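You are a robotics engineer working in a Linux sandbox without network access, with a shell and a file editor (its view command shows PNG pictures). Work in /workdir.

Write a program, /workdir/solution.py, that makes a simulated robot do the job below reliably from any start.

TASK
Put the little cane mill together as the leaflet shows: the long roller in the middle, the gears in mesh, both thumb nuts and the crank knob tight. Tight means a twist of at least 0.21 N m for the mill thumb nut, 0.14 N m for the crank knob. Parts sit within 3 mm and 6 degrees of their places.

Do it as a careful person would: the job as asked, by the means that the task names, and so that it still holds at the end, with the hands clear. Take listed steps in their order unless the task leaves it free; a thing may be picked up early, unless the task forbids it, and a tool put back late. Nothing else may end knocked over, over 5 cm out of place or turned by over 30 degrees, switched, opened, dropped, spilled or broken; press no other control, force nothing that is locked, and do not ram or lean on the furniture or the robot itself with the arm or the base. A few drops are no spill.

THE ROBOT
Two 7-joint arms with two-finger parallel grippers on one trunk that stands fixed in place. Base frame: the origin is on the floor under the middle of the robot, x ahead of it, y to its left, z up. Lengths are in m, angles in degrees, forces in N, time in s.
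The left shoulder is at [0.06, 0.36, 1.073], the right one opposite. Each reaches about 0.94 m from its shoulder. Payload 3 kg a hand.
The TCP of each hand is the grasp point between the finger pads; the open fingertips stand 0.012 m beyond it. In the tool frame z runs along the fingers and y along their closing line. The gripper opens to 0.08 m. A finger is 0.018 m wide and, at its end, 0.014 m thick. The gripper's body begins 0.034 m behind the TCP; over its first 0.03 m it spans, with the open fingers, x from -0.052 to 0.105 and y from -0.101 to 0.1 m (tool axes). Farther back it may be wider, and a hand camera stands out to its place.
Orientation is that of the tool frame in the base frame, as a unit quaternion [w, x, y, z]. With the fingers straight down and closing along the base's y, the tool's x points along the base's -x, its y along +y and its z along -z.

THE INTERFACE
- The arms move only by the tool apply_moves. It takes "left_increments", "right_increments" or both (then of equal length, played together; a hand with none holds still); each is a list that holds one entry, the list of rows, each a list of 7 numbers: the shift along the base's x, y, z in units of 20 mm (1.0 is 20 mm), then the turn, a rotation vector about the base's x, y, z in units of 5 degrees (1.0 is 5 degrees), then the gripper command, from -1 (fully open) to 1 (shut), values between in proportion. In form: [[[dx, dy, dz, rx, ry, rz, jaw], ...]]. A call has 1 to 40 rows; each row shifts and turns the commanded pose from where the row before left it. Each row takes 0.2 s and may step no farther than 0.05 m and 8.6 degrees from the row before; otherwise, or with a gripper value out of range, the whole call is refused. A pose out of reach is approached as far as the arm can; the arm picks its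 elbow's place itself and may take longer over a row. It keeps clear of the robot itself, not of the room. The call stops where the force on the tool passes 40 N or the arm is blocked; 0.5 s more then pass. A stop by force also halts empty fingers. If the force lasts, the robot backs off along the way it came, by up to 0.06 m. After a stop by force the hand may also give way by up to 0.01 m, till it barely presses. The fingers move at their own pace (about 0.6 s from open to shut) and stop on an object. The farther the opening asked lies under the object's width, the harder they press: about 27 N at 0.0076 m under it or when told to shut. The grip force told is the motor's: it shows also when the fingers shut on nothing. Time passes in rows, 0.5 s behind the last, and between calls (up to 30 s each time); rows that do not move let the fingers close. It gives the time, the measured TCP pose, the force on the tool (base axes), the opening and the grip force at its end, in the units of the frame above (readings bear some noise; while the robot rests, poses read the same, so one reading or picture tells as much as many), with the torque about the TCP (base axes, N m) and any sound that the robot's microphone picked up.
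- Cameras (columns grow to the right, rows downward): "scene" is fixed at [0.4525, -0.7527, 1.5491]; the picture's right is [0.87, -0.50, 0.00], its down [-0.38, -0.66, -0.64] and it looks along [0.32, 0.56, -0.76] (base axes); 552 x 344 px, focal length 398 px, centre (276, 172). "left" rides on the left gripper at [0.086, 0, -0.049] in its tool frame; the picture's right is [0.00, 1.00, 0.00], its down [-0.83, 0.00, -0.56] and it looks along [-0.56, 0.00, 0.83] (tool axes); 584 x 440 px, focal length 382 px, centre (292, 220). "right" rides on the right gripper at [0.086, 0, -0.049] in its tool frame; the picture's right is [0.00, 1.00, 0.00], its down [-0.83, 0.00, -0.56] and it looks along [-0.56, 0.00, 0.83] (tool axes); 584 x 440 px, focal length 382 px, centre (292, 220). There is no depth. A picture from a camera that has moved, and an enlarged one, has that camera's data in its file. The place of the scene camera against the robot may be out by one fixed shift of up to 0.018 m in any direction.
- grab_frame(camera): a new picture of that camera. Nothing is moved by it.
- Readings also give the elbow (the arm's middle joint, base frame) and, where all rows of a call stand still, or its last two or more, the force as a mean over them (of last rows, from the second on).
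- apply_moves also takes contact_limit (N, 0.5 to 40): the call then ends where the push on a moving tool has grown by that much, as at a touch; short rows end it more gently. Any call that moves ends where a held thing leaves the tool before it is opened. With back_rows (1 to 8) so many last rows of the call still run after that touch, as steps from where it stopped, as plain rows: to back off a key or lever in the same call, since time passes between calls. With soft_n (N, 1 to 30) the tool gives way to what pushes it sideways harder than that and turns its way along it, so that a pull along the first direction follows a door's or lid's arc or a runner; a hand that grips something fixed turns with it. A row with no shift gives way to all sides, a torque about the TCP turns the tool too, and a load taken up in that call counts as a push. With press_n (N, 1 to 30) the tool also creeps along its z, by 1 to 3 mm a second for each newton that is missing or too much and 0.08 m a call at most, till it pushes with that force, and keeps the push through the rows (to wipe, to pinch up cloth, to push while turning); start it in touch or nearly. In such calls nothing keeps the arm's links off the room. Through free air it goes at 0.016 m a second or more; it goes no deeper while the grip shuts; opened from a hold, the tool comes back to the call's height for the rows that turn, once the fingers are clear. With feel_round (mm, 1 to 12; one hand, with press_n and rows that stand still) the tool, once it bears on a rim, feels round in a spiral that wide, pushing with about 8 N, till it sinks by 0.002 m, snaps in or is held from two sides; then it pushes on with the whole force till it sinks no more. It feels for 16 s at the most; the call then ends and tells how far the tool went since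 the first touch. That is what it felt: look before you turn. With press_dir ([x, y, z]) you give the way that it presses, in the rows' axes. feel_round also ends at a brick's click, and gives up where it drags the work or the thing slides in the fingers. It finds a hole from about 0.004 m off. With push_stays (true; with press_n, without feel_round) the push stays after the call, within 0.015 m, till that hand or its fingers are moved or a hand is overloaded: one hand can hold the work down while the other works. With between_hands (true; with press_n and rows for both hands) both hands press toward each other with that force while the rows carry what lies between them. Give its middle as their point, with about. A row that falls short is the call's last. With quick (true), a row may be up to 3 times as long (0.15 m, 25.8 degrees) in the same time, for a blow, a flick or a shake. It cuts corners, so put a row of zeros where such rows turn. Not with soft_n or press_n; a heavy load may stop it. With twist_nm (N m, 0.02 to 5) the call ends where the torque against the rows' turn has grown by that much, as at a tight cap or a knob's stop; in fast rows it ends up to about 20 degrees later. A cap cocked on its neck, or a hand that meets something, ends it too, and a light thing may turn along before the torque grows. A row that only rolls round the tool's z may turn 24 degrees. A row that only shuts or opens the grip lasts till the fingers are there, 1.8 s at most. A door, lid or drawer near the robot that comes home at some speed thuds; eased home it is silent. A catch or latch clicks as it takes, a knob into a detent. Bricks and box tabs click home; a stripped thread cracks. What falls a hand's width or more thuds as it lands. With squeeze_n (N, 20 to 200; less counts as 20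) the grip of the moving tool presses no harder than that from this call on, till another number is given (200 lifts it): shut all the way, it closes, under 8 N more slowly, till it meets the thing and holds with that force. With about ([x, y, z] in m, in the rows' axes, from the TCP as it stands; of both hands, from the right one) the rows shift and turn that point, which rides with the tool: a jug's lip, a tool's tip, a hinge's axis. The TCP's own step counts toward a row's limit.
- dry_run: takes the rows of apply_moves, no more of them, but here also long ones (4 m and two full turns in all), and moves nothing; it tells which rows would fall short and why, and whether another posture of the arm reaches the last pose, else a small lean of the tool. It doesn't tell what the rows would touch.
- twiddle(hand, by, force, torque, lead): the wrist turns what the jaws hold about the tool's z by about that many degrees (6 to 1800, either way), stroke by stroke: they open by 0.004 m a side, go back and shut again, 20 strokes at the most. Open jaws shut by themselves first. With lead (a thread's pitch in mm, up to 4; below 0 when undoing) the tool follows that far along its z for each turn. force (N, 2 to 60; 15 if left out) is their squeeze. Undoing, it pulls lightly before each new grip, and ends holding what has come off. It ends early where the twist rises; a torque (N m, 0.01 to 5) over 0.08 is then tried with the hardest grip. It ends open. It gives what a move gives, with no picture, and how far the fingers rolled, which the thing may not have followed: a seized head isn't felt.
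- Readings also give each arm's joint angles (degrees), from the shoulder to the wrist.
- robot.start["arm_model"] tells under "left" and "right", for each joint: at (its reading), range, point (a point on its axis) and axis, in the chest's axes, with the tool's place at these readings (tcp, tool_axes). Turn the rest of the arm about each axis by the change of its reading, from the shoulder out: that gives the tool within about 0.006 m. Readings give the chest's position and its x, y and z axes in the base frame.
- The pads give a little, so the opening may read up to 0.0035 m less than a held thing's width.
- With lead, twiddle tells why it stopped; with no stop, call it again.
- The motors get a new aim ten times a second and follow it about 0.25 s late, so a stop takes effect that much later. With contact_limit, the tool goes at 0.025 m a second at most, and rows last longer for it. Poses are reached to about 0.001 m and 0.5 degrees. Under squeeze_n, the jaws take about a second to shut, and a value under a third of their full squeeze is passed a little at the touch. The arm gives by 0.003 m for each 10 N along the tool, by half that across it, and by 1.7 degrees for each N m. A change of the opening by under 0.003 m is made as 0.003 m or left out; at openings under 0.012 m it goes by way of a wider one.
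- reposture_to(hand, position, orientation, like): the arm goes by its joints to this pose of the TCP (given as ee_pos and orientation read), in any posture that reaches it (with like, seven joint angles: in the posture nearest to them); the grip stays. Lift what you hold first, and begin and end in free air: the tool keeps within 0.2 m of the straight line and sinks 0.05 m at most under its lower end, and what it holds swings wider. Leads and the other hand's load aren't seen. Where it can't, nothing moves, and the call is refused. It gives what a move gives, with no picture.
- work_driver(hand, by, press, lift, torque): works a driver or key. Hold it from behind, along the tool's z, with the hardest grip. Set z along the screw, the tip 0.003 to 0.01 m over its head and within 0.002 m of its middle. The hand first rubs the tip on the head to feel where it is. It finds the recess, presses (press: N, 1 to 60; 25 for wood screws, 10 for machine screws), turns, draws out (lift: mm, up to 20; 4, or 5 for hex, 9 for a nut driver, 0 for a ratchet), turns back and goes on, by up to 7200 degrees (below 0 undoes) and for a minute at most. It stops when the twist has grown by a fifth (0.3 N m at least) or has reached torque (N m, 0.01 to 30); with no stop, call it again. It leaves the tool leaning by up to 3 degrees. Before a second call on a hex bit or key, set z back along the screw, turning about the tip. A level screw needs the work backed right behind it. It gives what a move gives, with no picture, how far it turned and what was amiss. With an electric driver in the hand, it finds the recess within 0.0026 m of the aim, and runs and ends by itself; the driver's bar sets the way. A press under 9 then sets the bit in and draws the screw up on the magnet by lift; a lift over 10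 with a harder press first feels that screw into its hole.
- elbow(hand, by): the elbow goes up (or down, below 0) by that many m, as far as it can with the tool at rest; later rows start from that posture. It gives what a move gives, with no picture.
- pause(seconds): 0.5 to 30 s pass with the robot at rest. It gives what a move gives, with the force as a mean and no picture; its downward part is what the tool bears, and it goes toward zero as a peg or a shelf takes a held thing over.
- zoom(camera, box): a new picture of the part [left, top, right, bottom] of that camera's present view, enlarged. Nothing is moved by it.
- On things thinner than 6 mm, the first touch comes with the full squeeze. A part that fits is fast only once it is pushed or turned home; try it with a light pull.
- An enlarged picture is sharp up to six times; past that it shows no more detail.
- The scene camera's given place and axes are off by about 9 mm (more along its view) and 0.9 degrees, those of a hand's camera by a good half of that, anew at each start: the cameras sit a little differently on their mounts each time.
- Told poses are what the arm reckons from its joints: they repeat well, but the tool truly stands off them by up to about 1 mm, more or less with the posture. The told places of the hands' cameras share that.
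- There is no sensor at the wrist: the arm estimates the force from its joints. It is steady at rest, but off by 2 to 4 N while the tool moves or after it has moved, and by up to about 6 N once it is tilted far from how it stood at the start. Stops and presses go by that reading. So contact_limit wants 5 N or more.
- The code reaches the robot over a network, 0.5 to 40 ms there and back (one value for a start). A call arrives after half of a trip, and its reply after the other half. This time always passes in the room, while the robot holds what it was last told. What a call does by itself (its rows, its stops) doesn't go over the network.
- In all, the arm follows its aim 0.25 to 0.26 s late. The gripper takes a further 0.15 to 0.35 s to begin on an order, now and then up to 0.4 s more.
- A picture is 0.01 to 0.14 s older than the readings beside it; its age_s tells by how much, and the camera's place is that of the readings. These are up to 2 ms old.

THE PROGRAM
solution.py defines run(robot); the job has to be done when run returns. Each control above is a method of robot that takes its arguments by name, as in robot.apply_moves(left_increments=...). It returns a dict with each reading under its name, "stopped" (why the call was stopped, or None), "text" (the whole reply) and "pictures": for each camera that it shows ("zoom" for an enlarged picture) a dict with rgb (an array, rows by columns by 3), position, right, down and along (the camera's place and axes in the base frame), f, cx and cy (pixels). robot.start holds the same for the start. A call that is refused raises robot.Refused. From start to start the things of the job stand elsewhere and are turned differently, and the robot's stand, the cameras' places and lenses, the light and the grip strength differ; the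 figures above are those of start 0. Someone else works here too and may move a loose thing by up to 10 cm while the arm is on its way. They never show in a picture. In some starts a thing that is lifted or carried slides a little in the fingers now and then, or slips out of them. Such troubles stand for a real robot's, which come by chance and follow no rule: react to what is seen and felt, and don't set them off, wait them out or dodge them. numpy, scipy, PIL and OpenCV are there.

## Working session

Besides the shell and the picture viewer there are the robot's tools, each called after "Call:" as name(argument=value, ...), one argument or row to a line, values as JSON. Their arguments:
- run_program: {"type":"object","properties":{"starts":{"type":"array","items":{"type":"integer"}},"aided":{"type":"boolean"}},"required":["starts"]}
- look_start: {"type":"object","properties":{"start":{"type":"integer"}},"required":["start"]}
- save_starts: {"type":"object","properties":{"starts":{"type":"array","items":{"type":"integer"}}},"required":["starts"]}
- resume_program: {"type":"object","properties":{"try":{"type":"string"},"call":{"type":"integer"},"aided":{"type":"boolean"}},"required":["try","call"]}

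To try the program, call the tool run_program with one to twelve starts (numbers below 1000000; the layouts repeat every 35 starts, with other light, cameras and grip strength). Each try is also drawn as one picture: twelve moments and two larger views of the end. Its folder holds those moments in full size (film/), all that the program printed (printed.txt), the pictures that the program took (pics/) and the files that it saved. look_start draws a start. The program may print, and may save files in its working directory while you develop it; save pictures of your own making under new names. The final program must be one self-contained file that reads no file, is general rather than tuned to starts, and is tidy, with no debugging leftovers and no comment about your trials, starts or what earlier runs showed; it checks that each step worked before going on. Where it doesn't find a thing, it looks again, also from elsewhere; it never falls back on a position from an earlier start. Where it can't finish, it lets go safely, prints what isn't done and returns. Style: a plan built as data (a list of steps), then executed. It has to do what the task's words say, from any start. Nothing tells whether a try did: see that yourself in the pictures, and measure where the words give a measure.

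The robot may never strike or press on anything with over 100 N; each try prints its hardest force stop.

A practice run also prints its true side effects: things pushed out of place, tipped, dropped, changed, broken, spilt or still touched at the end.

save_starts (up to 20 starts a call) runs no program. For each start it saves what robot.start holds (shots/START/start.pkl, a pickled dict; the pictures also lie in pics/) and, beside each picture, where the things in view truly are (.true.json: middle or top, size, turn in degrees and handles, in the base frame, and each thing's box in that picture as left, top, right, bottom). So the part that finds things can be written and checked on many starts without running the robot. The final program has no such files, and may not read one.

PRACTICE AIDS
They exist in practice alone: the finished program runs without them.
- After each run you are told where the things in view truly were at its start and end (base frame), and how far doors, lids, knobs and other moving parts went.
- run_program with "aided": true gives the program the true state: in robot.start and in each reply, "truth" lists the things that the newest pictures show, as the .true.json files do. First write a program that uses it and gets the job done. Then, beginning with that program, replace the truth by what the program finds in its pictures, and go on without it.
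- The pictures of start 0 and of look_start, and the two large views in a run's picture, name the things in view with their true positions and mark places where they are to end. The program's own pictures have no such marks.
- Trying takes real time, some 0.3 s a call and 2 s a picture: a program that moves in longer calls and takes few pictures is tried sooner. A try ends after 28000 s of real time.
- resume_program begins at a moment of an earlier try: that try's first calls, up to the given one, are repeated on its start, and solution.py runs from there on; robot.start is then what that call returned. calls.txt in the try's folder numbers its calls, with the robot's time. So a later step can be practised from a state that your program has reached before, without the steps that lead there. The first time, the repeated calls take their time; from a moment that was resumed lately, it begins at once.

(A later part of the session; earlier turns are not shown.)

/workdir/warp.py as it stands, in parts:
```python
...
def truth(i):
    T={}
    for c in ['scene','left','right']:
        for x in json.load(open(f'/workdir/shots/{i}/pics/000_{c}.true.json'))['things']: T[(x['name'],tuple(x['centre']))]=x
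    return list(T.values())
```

```bash
cd /workdir && cat src/c_vision.py src/d_hand.py
```

```text
# ---------------------------------------------------------------- seeing

def edge_field(tone, blur):
    """Thin edges as doubled-angle vectors, spread by blur px; a clean edge has length 1."""
    dx, dy = (cv2.Sobel(tone, cv2.CV_32F, *order) / 8 for order in ((1, 0), (0, 1)))
    channel = (dx * dx + dy * dy).argmax(2)[..., None]
    dx, dy = (np.take_along_axis(d, channel, 2)[..., 0] for d in (dx, dy))
    size = np.hypot(dx, dy) + 1e-9
    floor = max(2.2 * float(np.median(size)), 0.004)
    thin = cv2.Canny((dx * 2e4).astype(np.int16), (dy * 2e4).astype(np.int16),
                     floor * 2e4, floor * 3e4, L2gradient=True) > 0
    weight = thin / (size + floor) / size
    vectors = np.dstack([(dx * dx - dy * dy) * weight, 2 * dx * dy * weight])
    return cv2.GaussianBlur(vectors, (0, 0), blur) * (blur * 2.5)


def doubled(tangents):
    """The doubled-angle vectors of the normals to these image tangents."""
    x, y = tangents[..., 0], tangents[..., 1]
    return np.stack([y * y - x * x, -2 * x * y], -1)


def sample(image, pixels, border=cv2.BORDER_CONSTANT):
    pixels = (pixels - 0.5).astype(np.float32)
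    return cv2.remap(image, pixels[..., 0], pixels[..., 1], cv2.INTER_LINEAR, borderMode=border)


def has_hue(rgb, hue, saturation=0.25):
    hsv = cv2.cvtColor(np.asarray(rgb, np.float32) / 255, cv2.COLOR_RGB2HSV)
    return ((hsv[..., 0] - hue[0]) % 360 < hue[1] - hue[0]) & (hsv[..., 1] > saturation) & (hsv[..., 2] > 0.06)


class View:
    """A picture with its camera; mount is the camera's true pose in its told frame."""

    def __init__(self, picture, mount=np.eye(4)):
        self.rgb = np.ascontiguousarray(picture['rgb'])
        left, _, right = np.linalg.svd(np.array([picture['right'], picture['down'], picture['along']]).T)
        self.told = frame(picture['position'], left @ right)
        self.pose = self.told @ mount
        self.f, self.centre = picture['f'], np.array([picture['cx'], picture['cy']])
        self.size = np.array(self.rgb.shape[1::-1])
        self.tone = cv2.GaussianBlur(np.sqrt(self.rgb.astype(np.float32) / 255), (0, 0), 0.9)

    @property
    def eye(self):
        return self.pose[:3, 3]

    def project(self, points):
        local = (points - self.eye) @ self.pose[:3, :3]
        return self.centre + self.f * local[..., :2] / np.maximum(local[..., 2:], 1e-3)

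    def on_level(self, pixels, z):
        rays = np.insert((pixels - self.centre) / self.f, 2, 1.0, axis=-1) @ self.pose[:3, :3].T
        return self.eye + rays * (z - self.eye[2]) / rays[..., 2:]

    def shows(self, points, margin=3):
        pixels = self.project(points)
        return ((pixels > margin) & (pixels < self.size - margin)).all(-1)

    def scale(self, points):
        """Pixels per metre at these points."""
        return self.f / float(np.median((points - self.eye) @ self.pose[:3, 2]))

    def trace(self, edges):
        """Image points and image tangents of edges."""
        pixels = self.project(edges[..., :3])
        return pixels, unit(self.project(edges[..., :3] + 1e-4 * edges[..., 3:]) - pixels)

    def visible(self, things, others=()):
        """The things' edges that lie in the picture and that neither they nor the others hide."""
        edges = np.vstack([carried(t.pose, t.shape.outline(apply(inverse(t.pose), self.eye))) for t in things])
        edges = edges[self.shows(edges[:, :3])]
        for thing in [*things, *others]:
            back = inverse(thing.pose)
            edges = edges[~thing.shape.hides(apply(back, edges[:, :3]), apply(back, self.eye))]
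        return edges

    def crossings(self, edges, window):
        """The picture's edges across each model edge: pixels, normals, offsets and strengths."""
        pixels, tangents = self.trace(edges)
        normals = tangents[:, ::-1] * [1, -1]
        steps = np.arange(-np.ceil(window) - 1.5, np.ceil(window) + 1.6, 0.5)
        across = pixels[:, None] + steps[:, None] * normals[:, None]
        profile = sum(sample(self.tone, across + k * tangents[:, None], cv2.BORDER_REPLICATE) for k in (-1.2, 0, 1.2))
        slope = np.linalg.norm(profile[:, 3:] - profile[:, :-3], axis=2) / 4.5
        before, here, after = slope[:, :-2], slope[:, 1:-1], slope[:, 2:]
        offsets = steps[2:-3] + 0.25 + 0.25 * (before - after) / np.minimum(before - 2 * here + after, -1e-9)
        peaks = (here >= before) & (here > after) & (here > 0.005)
        return pixels, normals, np.where(peaks, offsets, 0), peaks * here / (here + 0.02)

    def coloured(self, thing):
        """Whether the picture has the part's colour where the part would be."""
        if thing.shape.hue is None:
            return True
        points = apply(thing.pose, thing.shape.skin[:, :3])
        points = points[self.shows(points)]
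        return len(points) > 0 and has_hue(sample(self.rgb, self.project(points)[None]), thing.shape.hue, 0.12).mean() > 0.45


def carried(pose, edges):
    return np.hstack([apply(pose, edges[:, :3]), edges[:, 3:] @ pose[:3, :3].T])


def nudges(pivot, steps):
    """Rigid motions from rows of (shift, rotation vector) in the pivot's frame."""
    steps = np.atleast_2d(steps)
    local = np.tile(np.eye(4), (len(steps), 1, 1))
    local[:, :3, :3], local[:, :3, 3] = Rotation.from_rotvec(steps[:, 3:]).as_matrix(), steps[:, :3]
    return pivot @ local @ inverse(pivot)


def in_si(six):
    """Three lengths in mm and three angles in degrees, as m and radians."""
    return np.array(six, float) * ([MM] * 3 + [np.pi / 180] * 3)


def sweep(view, edges, pivot, span, grain):
    """The step on a grid within +-span that lays the edges best on the picture's."""
    edges = edges[::1 + len(edges) // 250]
    local = apply(inverse(pivot), edges[:, :3])
    levers = [1, 1, 1] + [np.sqrt(np.mean(np.delete(local, k, 1) ** 2) * 2) for k in range(3)]
    counts = [int(np.ceil(s * lever / grain)) for s, lever in zip(span, levers)]
    while np.prod([2 * c + 1 for c in counts]) > 20000:
        counts, grain = [int(np.ceil(c * 0.8 - 0.2)) for c in counts], grain / 0.8
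    steps = np.array(list(itertools.product(*[np.linspace(-s, s, 2 * c + 1) if c else [0.0]
                                              for s, c in zip(span, counts)])))
    moves = nudges(pivot, steps)
    points = edges[:, :3] @ moves[:, :3, :3].transpose(0, 2, 1) + moves[:, None, :3, 3]
    vectors = edge_field(view.tone, max(1.0, 0.6 * grain * view.scale(edges[:, :3])))
    scores = (sample(vectors, view.project(points)) * doubled(view.trace(edges)[1])).sum(2).mean(1)
    scores -= 0.02 * ((steps / np.maximum(span, 1e-9)) ** 2).sum(1)
    return steps[scores.argmax()]


def pick_crossings(offsets, strengths, expected, spread):
    """For each model edge the picture's edge that suits best: its offset and its weight."""
    worth = strengths * np.exp(-0.5 * ((offsets - expected[:, None]) / spread) ** 2)
    best = worth.argmax(1)[:, None]
    return np.take_along_axis(offsets, best, 1)[:, 0], np.take_along_axis(worth, best, 1)[:, 0]


def fit(view, things, pivot, slack, span=(0,) * 6, others=(), grain=0.6):
    """Moves the things as one body till their edges lie on the picture's.

    slack is how far the body may be expected to be off and span how far it is searched for, both as
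    three shifts (mm) and three turns (degrees) in the pivot's frame. Returns the motion and the share
    of the edges that were found.
    """
    def edges_after(step):
        motion = nudges(pivot, step)[0]
        edges = view.visible([Thing(t.shape, motion @ t.pose) for t in things], others)
        return carried(inverse(motion), edges)

    def pixels_at(edges, steps):
        moves = nudges(pivot, steps)
        return view.project(edges[:, :3] @ moves[:, :3, :3].transpose(0, 2, 1) + moves[:, None, :3, 3])

    step, slack = np.zeros(6), np.maximum(in_si(slack), 1e-7)
    edges = edges_after(step)
    if len(edges) < 15:
        return np.eye(4), 0.0
    if any(span):
        step = sweep(view, edges, pivot, in_si(span), grain * MM)
    per_mm = view.scale(edges[:, :3]) * MM
    for spread in (max(1.5, 0.6 * per_mm), max(1.0, 0.3 * per_mm), max(0.7, 0.13 * per_mm)):
        edges = edges_after(step)
        if len(edges) < 15:
            return np.eye(4), 0.0
        start, normals, offsets, strengths = view.crossings(carried(nudges(pivot, step)[0], edges), 3 * spread)
        for _ in range(6):
            places = ((pixels_at(edges, np.vstack([step, step + 1e-6 * np.eye(6)])) - start) * normals).sum(2)
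            seen, weights = pick_crossings(offsets, strengths, places[0], spread)
            slopes = (places[1:] - places[0]).T / 1e-6 * slack
            weights = weights / spread ** 2 * min(1.0, 150 / len(edges))
            normal = slopes.T @ (slopes * weights[:, None]) + np.eye(6)
            step = step + slack * np.linalg.solve(normal, slopes.T @ (weights * (seen - places[0])) - step / slack)
    hits = (np.abs(offsets - places[0][:, None]) < 1.3 * spread) & (strengths > 0.3)
    return nudges(pivot, step)[0], float(hits.any(1).mean())


def settle(view, thing, slack, span=(0,) * 6, others=(), grain=0.6):
    """fit for one part, about the middle of its top: the part as seen and the share of edges found."""
    pivot = thing.pose @ frame(thing.shape.height * UP)
    motion, share = fit(view, [thing], pivot, slack, span, others, grain)
    return Thing(thing.shape, motion @ thing.pose), share


def candidates(view, shape, level, most=8, cell=0.8 * MM):
    """Poses at which the picture, seen from above, resembles the top of a part standing at that level."""
    z = level + shape.height
    corners = view.size * np.array([(i, j) for i in np.linspace(0, 1, 9) for j in np.linspace(0, 1, 9)])
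    ground = view.on_level(corners, z)
    ground = ground[view.shows(ground, -1) & (np.linalg.norm(ground - view.eye, axis=1) < 2.6 * (view.eye[2] - z))]
    if len(ground) < 4:
        return []
    radius = np.linalg.norm(shape.top[:, :2], axis=1).max()
    cell = max(cell, radius / 60)
    low, high = ground[:, :2].min(0), ground[:, :2].max(0)
    xs, ys = np.meshgrid(np.arange(low[0], high[0], cell), np.arange(low[1], high[1], cell))
    points = np.dstack([xs, ys, 0 * xs + z])
    vectors = edge_field(sample(view.tone, view.project(points), cv2.BORDER_REPLICATE), 1.1)
    vectors *= view.shows(points)[..., None]
    half = int(radius / cell) + 2
    round_top = len(shape.top) == len(ring(19.3, 0))
    yaws = [0.0] if round_top or not shape.period else np.arange(0, shape.period, np.degrees(2.2 * cell / radius))
    best, best_yaw = np.full(xs.shape, -1.0, np.float32), np.zeros(xs.shape)
    for yaw in yaws:
        edges = carried(flat(0, 0, 0, yaw), shape.top)
        stencil = np.zeros((2 * half + 1, 2 * half + 1, 2), np.float32)
        column, row = np.round(edges[:, :2] / cell + half).astype(int).T
        np.add.at(stencil, (row, column), doubled(edges[:, 3:5]) / len(edges))
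        score = sum(cv2.filter2D(vectors[..., k], -1, stencil[..., k], borderType=cv2.BORDER_CONSTANT) for k in (0, 1))
        best_yaw[score > best] = yaw
        best = np.maximum(best, score)
    found = []
    for _ in range(4 * most):
        spot = np.unravel_index(best.argmax(), best.shape)
        if best[spot] < 0.2 or len(found) == most:
            break
        thing = Thing(shape, flat(xs[spot], ys[spot], level, best_yaw[spot]))
        if view.coloured(thing):
            found.append((thing, float(best[spot])))
        best[np.hypot(xs - xs[spot], ys - ys[spot]) < 0.012] = -1
    return found


# ---------------------------------------------------------------- the hands

FINGERS_DOWN = np.diag([-1.0, 1.0, -1.0])
WIDEST = 0.08
HAND_BOXES = np.array([
    ((-24, -102, -100), (24, 102, -34)), ((70, -16, -85), (109, 16, -45)), ((20, -8, -100), (80, 8, -66)),
    ((-53, -17, -90), (-20, 17, -42)), ((-45, -45, -210), (45, 45, -98))]) * MM
WRIST_REACH = 0.703


def tool_axes(yaw, tilt=0.0):
    """Fingers down; at yaw 0 the camera is on the robot's side, and tilt swings the tips away from it."""
    return turn('z', yaw) @ turn('y', -tilt) @ FINGERS_DOWN


def finger_boxes(width):
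    half = width / 2 / MM
    one = [((-9, half, -6), (9, half + 14, 12)), ((-10.5, half, -34), (10.5, half + 26, -6))]
    other = [((low[0], -high[1], low[2]), (high[0], -low[1], high[2])) for low, high in one]
    return np.array(one + other) * MM


def clearance(tool, width, points):
    """The least distance from the hand at this pose to the points."""
    local = apply(inverse(tool), points)
    local = local[np.abs(local).max(1) < 0.25][:, None]
    boxes = np.vstack([HAND_BOXES, finger_boxes(width)])
    outside = np.maximum(boxes[:, 0] - local, local - boxes[:, 1])
    distance = np.linalg.norm(np.maximum(outside, 0), axis=2) + np.minimum(outside.max(2), 0)
    return float(distance.min(initial=0.1))


class Hand:
    """One arm with its gripper and its camera."""

    def __init__(self, robot, name):
        self.robot, self.name = robot, name
        self.side = 1 if name == 'left' else -1
        self.shoulder = np.array(robot.start['chest position']) + robot.start['arm_model'][name]['point'][0]
        self.read(robot.start)
        self.aim, self.opening = self.pose, WIDEST
        self.mount = np.eye(4)
        self.lens = inverse(self.pose) @ View(robot.start['pictures'][name]).told
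        self.sensor = View(robot.start['pictures'][name])
        self.held = None

    def read(self, reply):
        w, *xyz = reply[self.name + '_orientation']
        self.pose = frame(reply[self.name + '_ee_pos'], Rotation.from_quat([*xyz, w]).as_matrix())
        self.force = np.array(reply[self.name + '_ft_force'])
        self.torque = np.array(reply[self.name + '_ft_torque'])
        self.width = reply[self.name + '_width']

    @property
    def position(self):
        return self.pose[:3, 3]

    @property
    def load(self):
        """The held part where it is now."""
        return Thing(self.held.shape, self.pose @ self.held.pose)

    @property
    def blockers(self):
        """What of the hand and its load stands in the camera's view."""
        fingers = Thing(Shape('fingers', [ring(1, 0)], boxes=finger_boxes(self.width) / MM), self.pose)
        return [fingers, self.load] if self.held else [fingers]

    def stretch(self, tool):
        """How far the wrist would be from the shoulder."""
        axis = tool[:3, 2]
        span = tool[:3, 3] - 0.207 * axis - self.shoulder
        along = span @ axis
        return float(np.hypot(along, np.linalg.norm(span - along * axis) - 0.088))

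    def swing_and_yaw(self, tool):
        """An orientation as a lean and a yaw, the yaw counted within the last joint's range."""
        axis = np.cross(-UP, tool[:3, 2])
        swing = unit(axis) * np.arctan2(np.linalg.norm(axis), -tool[2, 2])
        yaw = yaw_of(Rotation.from_rotvec(-swing).as_matrix() @ tool[:3, :3] @ FINGERS_DOWN)
        middle = self.middle_yaw(tool)
        return swing, middle + wrap(yaw - middle)

    def middle_yaw(self, tool):
        span = tool[:3, 3] - 0.207 * tool[:3, 2] - self.shoulder
        return float(np.degrees(np.arctan2(span[1], span[0]))) - 45 * self.side

    def strain(self, tool):
        """0 for an easy pose, 1 or more for one beyond the arm's reach or the wrist's range."""
        twist = abs(self.swing_and_yaw(tool)[1] - self.middle_yaw(tool))
        return max(0.0, 1 + (self.stretch(tool) - WRIST_REACH) / 0.04, 1 + (twist - 150) / 40)

    def stations(self, start, end, pace, spin):
        """Poses from start to end, a row apart, eased at both ends if the way is long."""
        (swing0, yaw0), (swing1, yaw1) = self.swing_and_yaw(start), self.swing_and_yaw(end)
        shift = end[:3, 3] - start[:3, 3]
        angle = np.hypot(np.degrees(np.linalg.norm(swing1 - swing0)), yaw1 - yaw0)
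        rows = max(1, int(np.ceil(max(np.linalg.norm(shift) / pace, angle / spin))))
        weights = np.ones(rows) if rows < 2 or pace < 0.01 else np.r_[0.5, np.ones(rows - 1), 0.5]
        return [frame(start[:3, 3] + s * shift, Rotation.from_rotvec(swing0 + s * (swing1 - swing0)).as_matrix()
                      @ tool_axes(yaw0 + s * (yaw1 - yaw0))) for s in np.cumsum(weights) / weights.sum()]

    def play(self, poses, **options):
        """Sends the hand through these poses, one a row. Returns why it stopped, or None."""
        for first in range(0, len(poses), 40):
            rows = []
            for pose in poses[first:first + 40]:
                spin = Rotation.from_matrix(pose[:3, :3] @ self.aim[:3, :3].T).as_rotvec(degrees=True)
                rows.append([*((pose[:3, 3] - self.aim[:3, 3]) / 0.02), *(spin / 5), 1 - 2 * self.opening / WIDEST])
                self.aim = pose
            reply = self.robot.apply_moves(**{self.name + '_increments': [np.array(rows).tolist()]}, **options)
            self.take_note(reply)
            if reply['stopped']:
                return reply['stopped']
        return None

    def take_note(self, reply):
        self.read(reply)
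        self.reply = reply
        if 'commanded pose is now the measured' in reply['text'] or np.linalg.norm(self.position - self.aim[:3, 3]) > 0.015:
            self.aim = self.pose
        if self.held and 'left the tool' in (reply['stopped'] or ''):
            raise Dropped(self.held.shape.name)

    def go(self, *waypoints, pace=0.04, spin=8.0, **options):
        poses = [self.aim]
        for waypoint in waypoints:
            poses += self.stations(poses[-1], waypoint, pace, spin)
        return self.play(poses[1:], **options)

    def move(self, *waypoints, **options):
        """A move through free air, which has to arrive."""
        stopped = self.go(*waypoints, **options)
        off = inverse(waypoints[-1]) @ self.pose
        if stopped or np.linalg.norm(off[:3, 3]) > 0.008 or Rotation.from_matrix(off[:3, :3]).magnitude() > 0.06:
            raise Trouble(f'the {self.name} hand did not get where it was sent')

    def rise(self, height, **options):
        self.move(shifted(self.aim, height * UP), **options)

    def jaws(self, opening):
        self.opening = float(np.clip(opening, 0, WIDEST))
        self.play([self.aim])

    def look(self, points=None, margin=0.004, most=5.0):
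        """A picture, enlarged round the points if there are any."""
        box = None
        if points is not None:
            self.sensor.pose = self.pose @ self.lens @ self.mount
            pixels, size = self.sensor.project(points), self.sensor.size
            border = margin * self.sensor.scale(points)
            low, high = np.clip(pixels.min(0) - border, 0, size), np.clip(pixels.max(0) + border, 0, size)
            half = size / 2 * max(((high - low) / size).max(), 1 / most)
            middle = np.clip((low + high) / 2, half, size - half)
            box = [int(round(v)) for v in (*(middle - half), *(middle + half))] if half[0] < 0.46 * size[0] else None
        reply = self.robot.zoom(camera=self.name, box=box) if box else self.robot.grab_frame(camera=self.name)
        return View(next(iter(reply['pictures'].values())), self.mount)

    def facing(self, point, yaw, tilt, distance):
        """The tool pose that puts the point in the middle of the picture at that distance."""
        axes = tool_axes(yaw, tilt)
        return frame(point - axes @ apply(self.lens, distance * UP), axes)


class Dropped(Trouble):
    """The part is no longer in the fingers."""
```

```bash
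cd /workdir && cat dbg.py mont.py warp.py e1.py; cat cal1.py | head -90
```

```text
import glob,pickle,time
exec(''.join(open(f).read() for f in sorted(glob.glob('/workdir/src/[a-y]_*.py'))))
np.set_printoptions(precision=2,suppress=True,linewidth=150)
def mount(fix): return frame(fix[:3],Rotation.from_rotvec(fix[3:6]).as_matrix())
def ld(run,n):
    p=pickle.load(open(glob.glob(f'/workdir/runs/{run}*')[0]+f'/{n}.pkl','rb'))
    return View(p,mount(np.load('/workdir/fix'+p['hand'][0].upper()+'.npy')))
def over(v,things,others=(),sc=1,txt=None):
    im=cv2.resize(v.rgb,None,fx=sc,fy=sc,interpolation=cv2.INTER_CUBIC)
    if things:
      for u in v.project(v.visible(things,others)[:,:3])*sc: cv2.circle(im,(int(u[0]*16-8),int(u[1]*16-8)),12,(255,0,255),-1,cv2.LINE_AA,4)
    if txt: cv2.putText(im,txt,(3,16),0,.55,(255,255,0),2)
    return im
def sheet(ims,n=3,sc=1,out='/workdir/tmp/m.png'):
    H=max(i.shape[0] for i in ims);W=max(i.shape[1] for i in ims)
    o=np.zeros((H*((len(ims)+n-1)//n),W*n,3),np.uint8)
    for k,i in enumerate(ims):o[k//n*H:k//n*H+i.shape[0],k%n*W:k%n*W+i.shape[1]]=i
    if sc!=1:o=cv2.resize(o,None,fx=sc,fy=sc,interpolation=cv2.INTER_AREA)
    cv2.imwrite(out,o[...,::-1])
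def ps(p): return '[%.1f %.1f %.1f y%.1f l%.1f]'%(*(p[:3,3]*1e3),yaw_of(p),lean_of(p))
import sys
from PIL import Image
def mont(fs,out,n=2,scale=1):
    ims=[Image.open(f).convert('RGB') for f in fs]
    W=max(m.size[0] for m in ims);H=max(m.size[1] for m in ims)
    o=Image.new('RGB',(W*n,H*((len(ims)+n-1)//n)))
    for i,m in enumerate(ims): o.paste(m,((i%n)*W,(i//n)*H))
    if scale!=1:o=o.resize((int(o.size[0]*scale),int(o.size[1]*scale)),Image.LANCZOS)
    o.save(out)
if __name__=='__main__': mont(sys.argv[3:],'/workdir/tmp/m.png',int(sys.argv[1]),float(sys.argv[2]))
import numpy as np, cv2, pickle, json
def proj(p,X):
    d=np.asarray(X,float)-np.array(p['position']); z=d@np.array(p['along'])
    return np.stack([p['cx']+p['f']*(d@np.array(p['right']))/z,p['cy']+p['f']*(d@np.array(p['down']))/z],-1)
def top(p,z,x0,x1,y0,y1,res):
    xs=np.arange(x1,x0,-res);ys=np.arange(y1,y0,-res)
    X,Y=np.meshgrid(xs,ys,indexing='ij')
    uv=proj(p,np.stack([X,Y,0*X+z],-1)).astype(np.float32)-.5
    return cv2.remap(p['rgb'],uv[...,0],uv[...,1],cv2.INTER_CUBIC)
def truth(i):
    T={}
    for c in ['scene','left','right']:
        for x in json.load(open(f'/workdir/shots/{i}/pics/000_{c}.true.json'))['things']: T[(x['name'],tuple(x['centre']))]=x
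    return list(T.values())
def run(robot):
    for n,y in (('left',.19),('right',-.33)):
        h=Hand(robot,n)
        p=h.facing(np.array([.75,y,.74]),0,-8,.38)
        h.move(p)
        h.look()
        for box in ([60,30,380,271],[204,30,524,271],[60,150,380,391],[204,150,524,391]): robot.zoom(camera=n,box=box)
        h.move(frame((.5,.42*h.side,1.05),tool_axes(0)))
from vis0 import *
import sys
def bundle(views,feats,x0,fix0=np.zeros(8),free=[1]*8,ws=(6,4,2.5,2,2),offs=None,pr=True):
    """feats(x)-> list of (P,T)"""
    x=np.array(x0,float);fix=fix0.copy();free=np.array(free,bool)
    for it,w in enumerate(ws):
        obs=[]
        for vi,v in enumerate(views):
            v.set(fix)
            for fi,(P,T) in enumerate(feats(x)):
                o=offs[vi][fi] if (offs is not None and it==0) else 0
                if o is None: continue
                q,n,ok=v.edges(P+o,T,w)
                if ok.sum()>.6*len(ok):obs.append((vi,fi,q[ok],n[ok],ok))
        def res(y):
            f=fix.copy();f[free]=y[:free.sum()];F=feats(y[free.sum():])
            for v in views:v.set(f)
            return np.concatenate([((views[vi].proj(F[fi][0][ok])-q)*n).sum(1) for vi,fi,q,n,ok in obs])
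        r=least_squares(res,np.r_[fix[free],x],loss='soft_l1' if it<2 else 'cauchy',f_scale=.4,x_scale=1e-3)
        fix[free]=r.x[:free.sum()];x=r.x[free.sum():]
    e=res(r.x)
    if pr:print('med',np.median(abs(e)).round(3),'fix',(fix[:3]*1e3).round(2),np.degrees(fix[3:6]).round(2),fix[6:].round(4),'x',(x*1e3).round(2))
    return fix,x
def search(v,P,T,R=.012,st=.0007):
    best=[]
    g=cv2.GaussianBlur(v.img,(0,0),1.2);gx=cv2.Sobel(g,-1,1,0)/8;gy=cv2.Sobel(g,-1,0,1)/8
    d=np.arange(-R,R,st);D=np.stack([*np.meshgrid(d,d),np.zeros((len(d),len(d)))],-1).reshape(-1,3)
    a=v.proj(P[None]+D[:,None]);t=v.proj(P+1e-4*T)-v.proj(P);t/=np.linalg.norm(t,axis=1,keepdims=True)
    q=(a-.5).astype(np.float32)
    G=np.linalg.norm(cv2.remap(gx,q[...,0],q[...,1],1)*t[None,:,1:]-cv2.remap(gy,q[...,0],q[...,1],1)*t[None,:,:1],axis=2)
    s=np.sqrt(G).mean(1);return D[s.argmax()]
def draw(v,F,sc=2):
    im=cv2.resize(v.rgb,None,fx=sc,fy=sc,interpolation=cv2.INTER_CUBIC)
    for P in F:
        for u in v.proj(P[0] if isinstance(P,tuple) else P)*sc: 
            if abs(u).max()<5000: cv2.circle(im,(int(u[0]),int(u[1])),1,(255,0,255),-1)
    return im
if __name__=='__main__':
    V=[load('006',f'c{i}') for i in range(8)]
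    def feats(x): return [circ([x[2*i],x[2*i+1],x[6]],x[7]) for i in range(3)]
    x0=[.711,.079,.771,.079,.748,.121,.752,.0124]
    offs=[[search(v,*f) for f in feats(x0)] for v in V]
    fix,x=bundle(V,feats,x0,free=[1]*6+[0,0],offs=offs,ws=(3,3,2,2))
    f2,x=bundle(V,feats,x,fix,free=[1]*7+[0],ws=(2,2))
    f2,x=bundle(V,feats,x,fix,ws=(2,2))
    np.save('fixL.npy',fix)
    V=[load('006',f'f{i}') for i in range(5)]
    def feats(x):
        u=np.array([np.cos(x[2]),np.sin(x[2]),0]);c=np.array([x[0],x[1],x[3]])
        return [circ(c+u*x[4]*i,x[5]) for i in(-1,0,1)]+[circ(c+u*x[6]*i,x[7]) for i in(-1,1)]
    x0=[.74,-.42,-np.pi/2,.752,.042,.0103,.1,.0055]
    offs=[[search(v,np.vstack([f[0] for f in feats(x0)]),np.vstack([f[1] for f in feats(x0)]))]*5 for v in V]
    fix,x=bundle(V,feats,x0,free=[1]*6+[0,0],offs=offs,ws=(4,3,2,2))
    f2,x2=bundle(V,feats,x,fix,ws=(2,2))
    V=[load('006',f'd{i}') for i in range(6)]
    def feats(x):
        u=np.array([np.cos(x[2]),np.sin(x[2]),0]);c=np.array([x[0],x[1],x[3]])
        return [circ(c+u*x[4]*i,x[5]) for i in(-1,0,1)]
    x0=[.778,-.135,np.radians(-85),.758,.042,.0103]
    offs=[[search(v,np.vstack([f[0] for f in feats(x0)]),np.vstack([f[1] for f in feats(x0)]),.015)]*5 for v in V]
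    f2,x=bundle(V,feats,x0,fix,free=[0]*8,offs=offs,ws=(4,3,2,2))
    f2,x=bundle(V,feats,x,fix,free=[1]*6+[0,0],ws=(2,2))
    np.save('fixR.npy',fix)
```

View /workdir/start0/pics/000_scene.png

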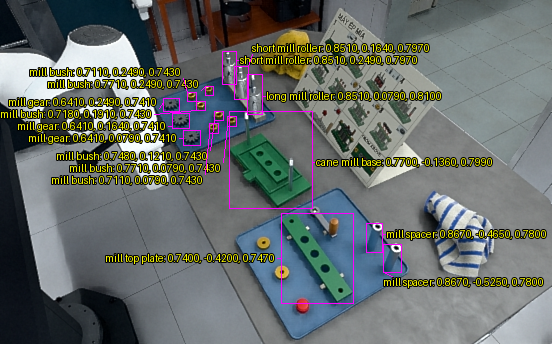

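```bash
cd /workdir && python3 mont.py 3 0.8 runs/010_start{2,4,6,11,14,17}/pics/002_left.png runs/010_start{2,4,6,11,14,17}/pics/010_right.png && python3 -c "
from warp import *
for t in truth(2): print(t)
"
```

```text
{'name': 'cane mill base', 'centre': [0.799, -0.103, 0.799], 'size': [0.24, 0.127, 0.138], 'yaw': -172.0, 'tilt': 0, 'foot_top_z': [0.73, 0.868], 'box': [402, 183, 543, 366]}
{'name': 'mill bush', 'centre': [0.778, 0.279, 0.743], 'size': [0.026, 0.026, 0.018], 'yaw': -91.0, 'tilt': 0, 'foot_top_z': [0.734, 0.752]}
{'name': 'mill bush', 'centre': [0.718, 0.279, 0.743], 'size': [0.026, 0.026, 0.018], 'yaw': -91.0, 'tilt': 0, 'foot_top_z': [0.734, 0.752]}
{'name': 'short mill roller', 'centre': [0.858, 0.278, 0.797], 'size': [0.04, 0.04, 0.123], 'yaw': -91.0, 'tilt': 0, 'foot_top_z': [0.736, 0.859]}
{'name': 'mill gear', 'centre': [0.648, 0.28, 0.741], 'size': [0.048, 0.048, 0.014], 'yaw': -91.0, 'tilt': 0, 'foot_top_z': [0.734, 0.748]}
{'name': 'mill bush', 'centre': [0.775, 0.164, 0.743], 'size': [0.026, 0.026, 0.018], 'yaw': 145.0, 'tilt': 0, 'foot_top_z': [0.734, 0.752]}
{'name': 'mill bush', 'centre': [0.722, 0.168, 0.743], 'size': [0.026, 0.026, 0.018], 'yaw': -36.0, 'tilt': 0, 'foot_top_z': [0.734, 0.752]}
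{'name': 'long mill roller', 'centre': [0.856, 0.108, 0.81], 'size': [0.04, 0.04, 0.148], 'yaw': -91.0, 'tilt': 0, 'foot_top_z': [0.736, 0.883]}
{'name': 'mill gear', 'centre': [0.647, 0.195, 0.741], 'size': [0.048, 0.048, 0.014], 'yaw': -91.0, 'tilt': 0, 'foot_top_z': [0.734, 0.748]}
{'name': 'mill bush', 'centre': [0.791, 0.115, 0.743], 'size': [0.026, 0.026, 0.018], 'yaw': -101.0, 'tilt': 0, 'foot_top_z': [0.734, 0.752]}
{'name': 'mill bush', 'centre': [0.716, 0.109, 0.743], 'size': [0.026, 0.026, 0.018], 'yaw': -91.0, 'tilt': 0, 'foot_top_z': [0.734, 0.752]}
{'name': 'short mill roller', 'centre': [0.857, 0.193, 0.797], 'size': [0.04, 0.04, 0.123], 'yaw': -91.0, 'tilt': 0, 'foot_top_z': [0.736, 0.859]}
{'name': 'mill gear', 'centre': [0.646, 0.11, 0.741], 'size': [0.048, 0.048, 0.014], 'yaw': -91.0, 'tilt': 0, 'foot_top_z': [0.734, 0.748]}
{'name': 'mill spacer', 'centre': [0.89, -0.395, 0.78], 'size': [0.02, 0.02, 0.092], 'yaw': -73.0, 'tilt': 0, 'foot_top_z': [0.734, 0.826], 'box': [177, 332, 212, 416]}
{'name': 'mill spacer', 'centre': [0.907, -0.452, 0.78], 'size': [0.02, 0.02, 0.092], 'yaw': -73.0, 'tilt': 0, 'foot_top_z': [0.734, 0.826], 'box': [125, 341, 168, 424]}
{'name': 'mill top plate', 'centre': [0.755, -0.389, 0.747], 'size': [0.232, 0.04, 0.01], 'yaw': -73.0, 'tilt': 0, 'foot_top_z': [0.742, 0.752], 'box': [76, 213, 308, 300]}
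```

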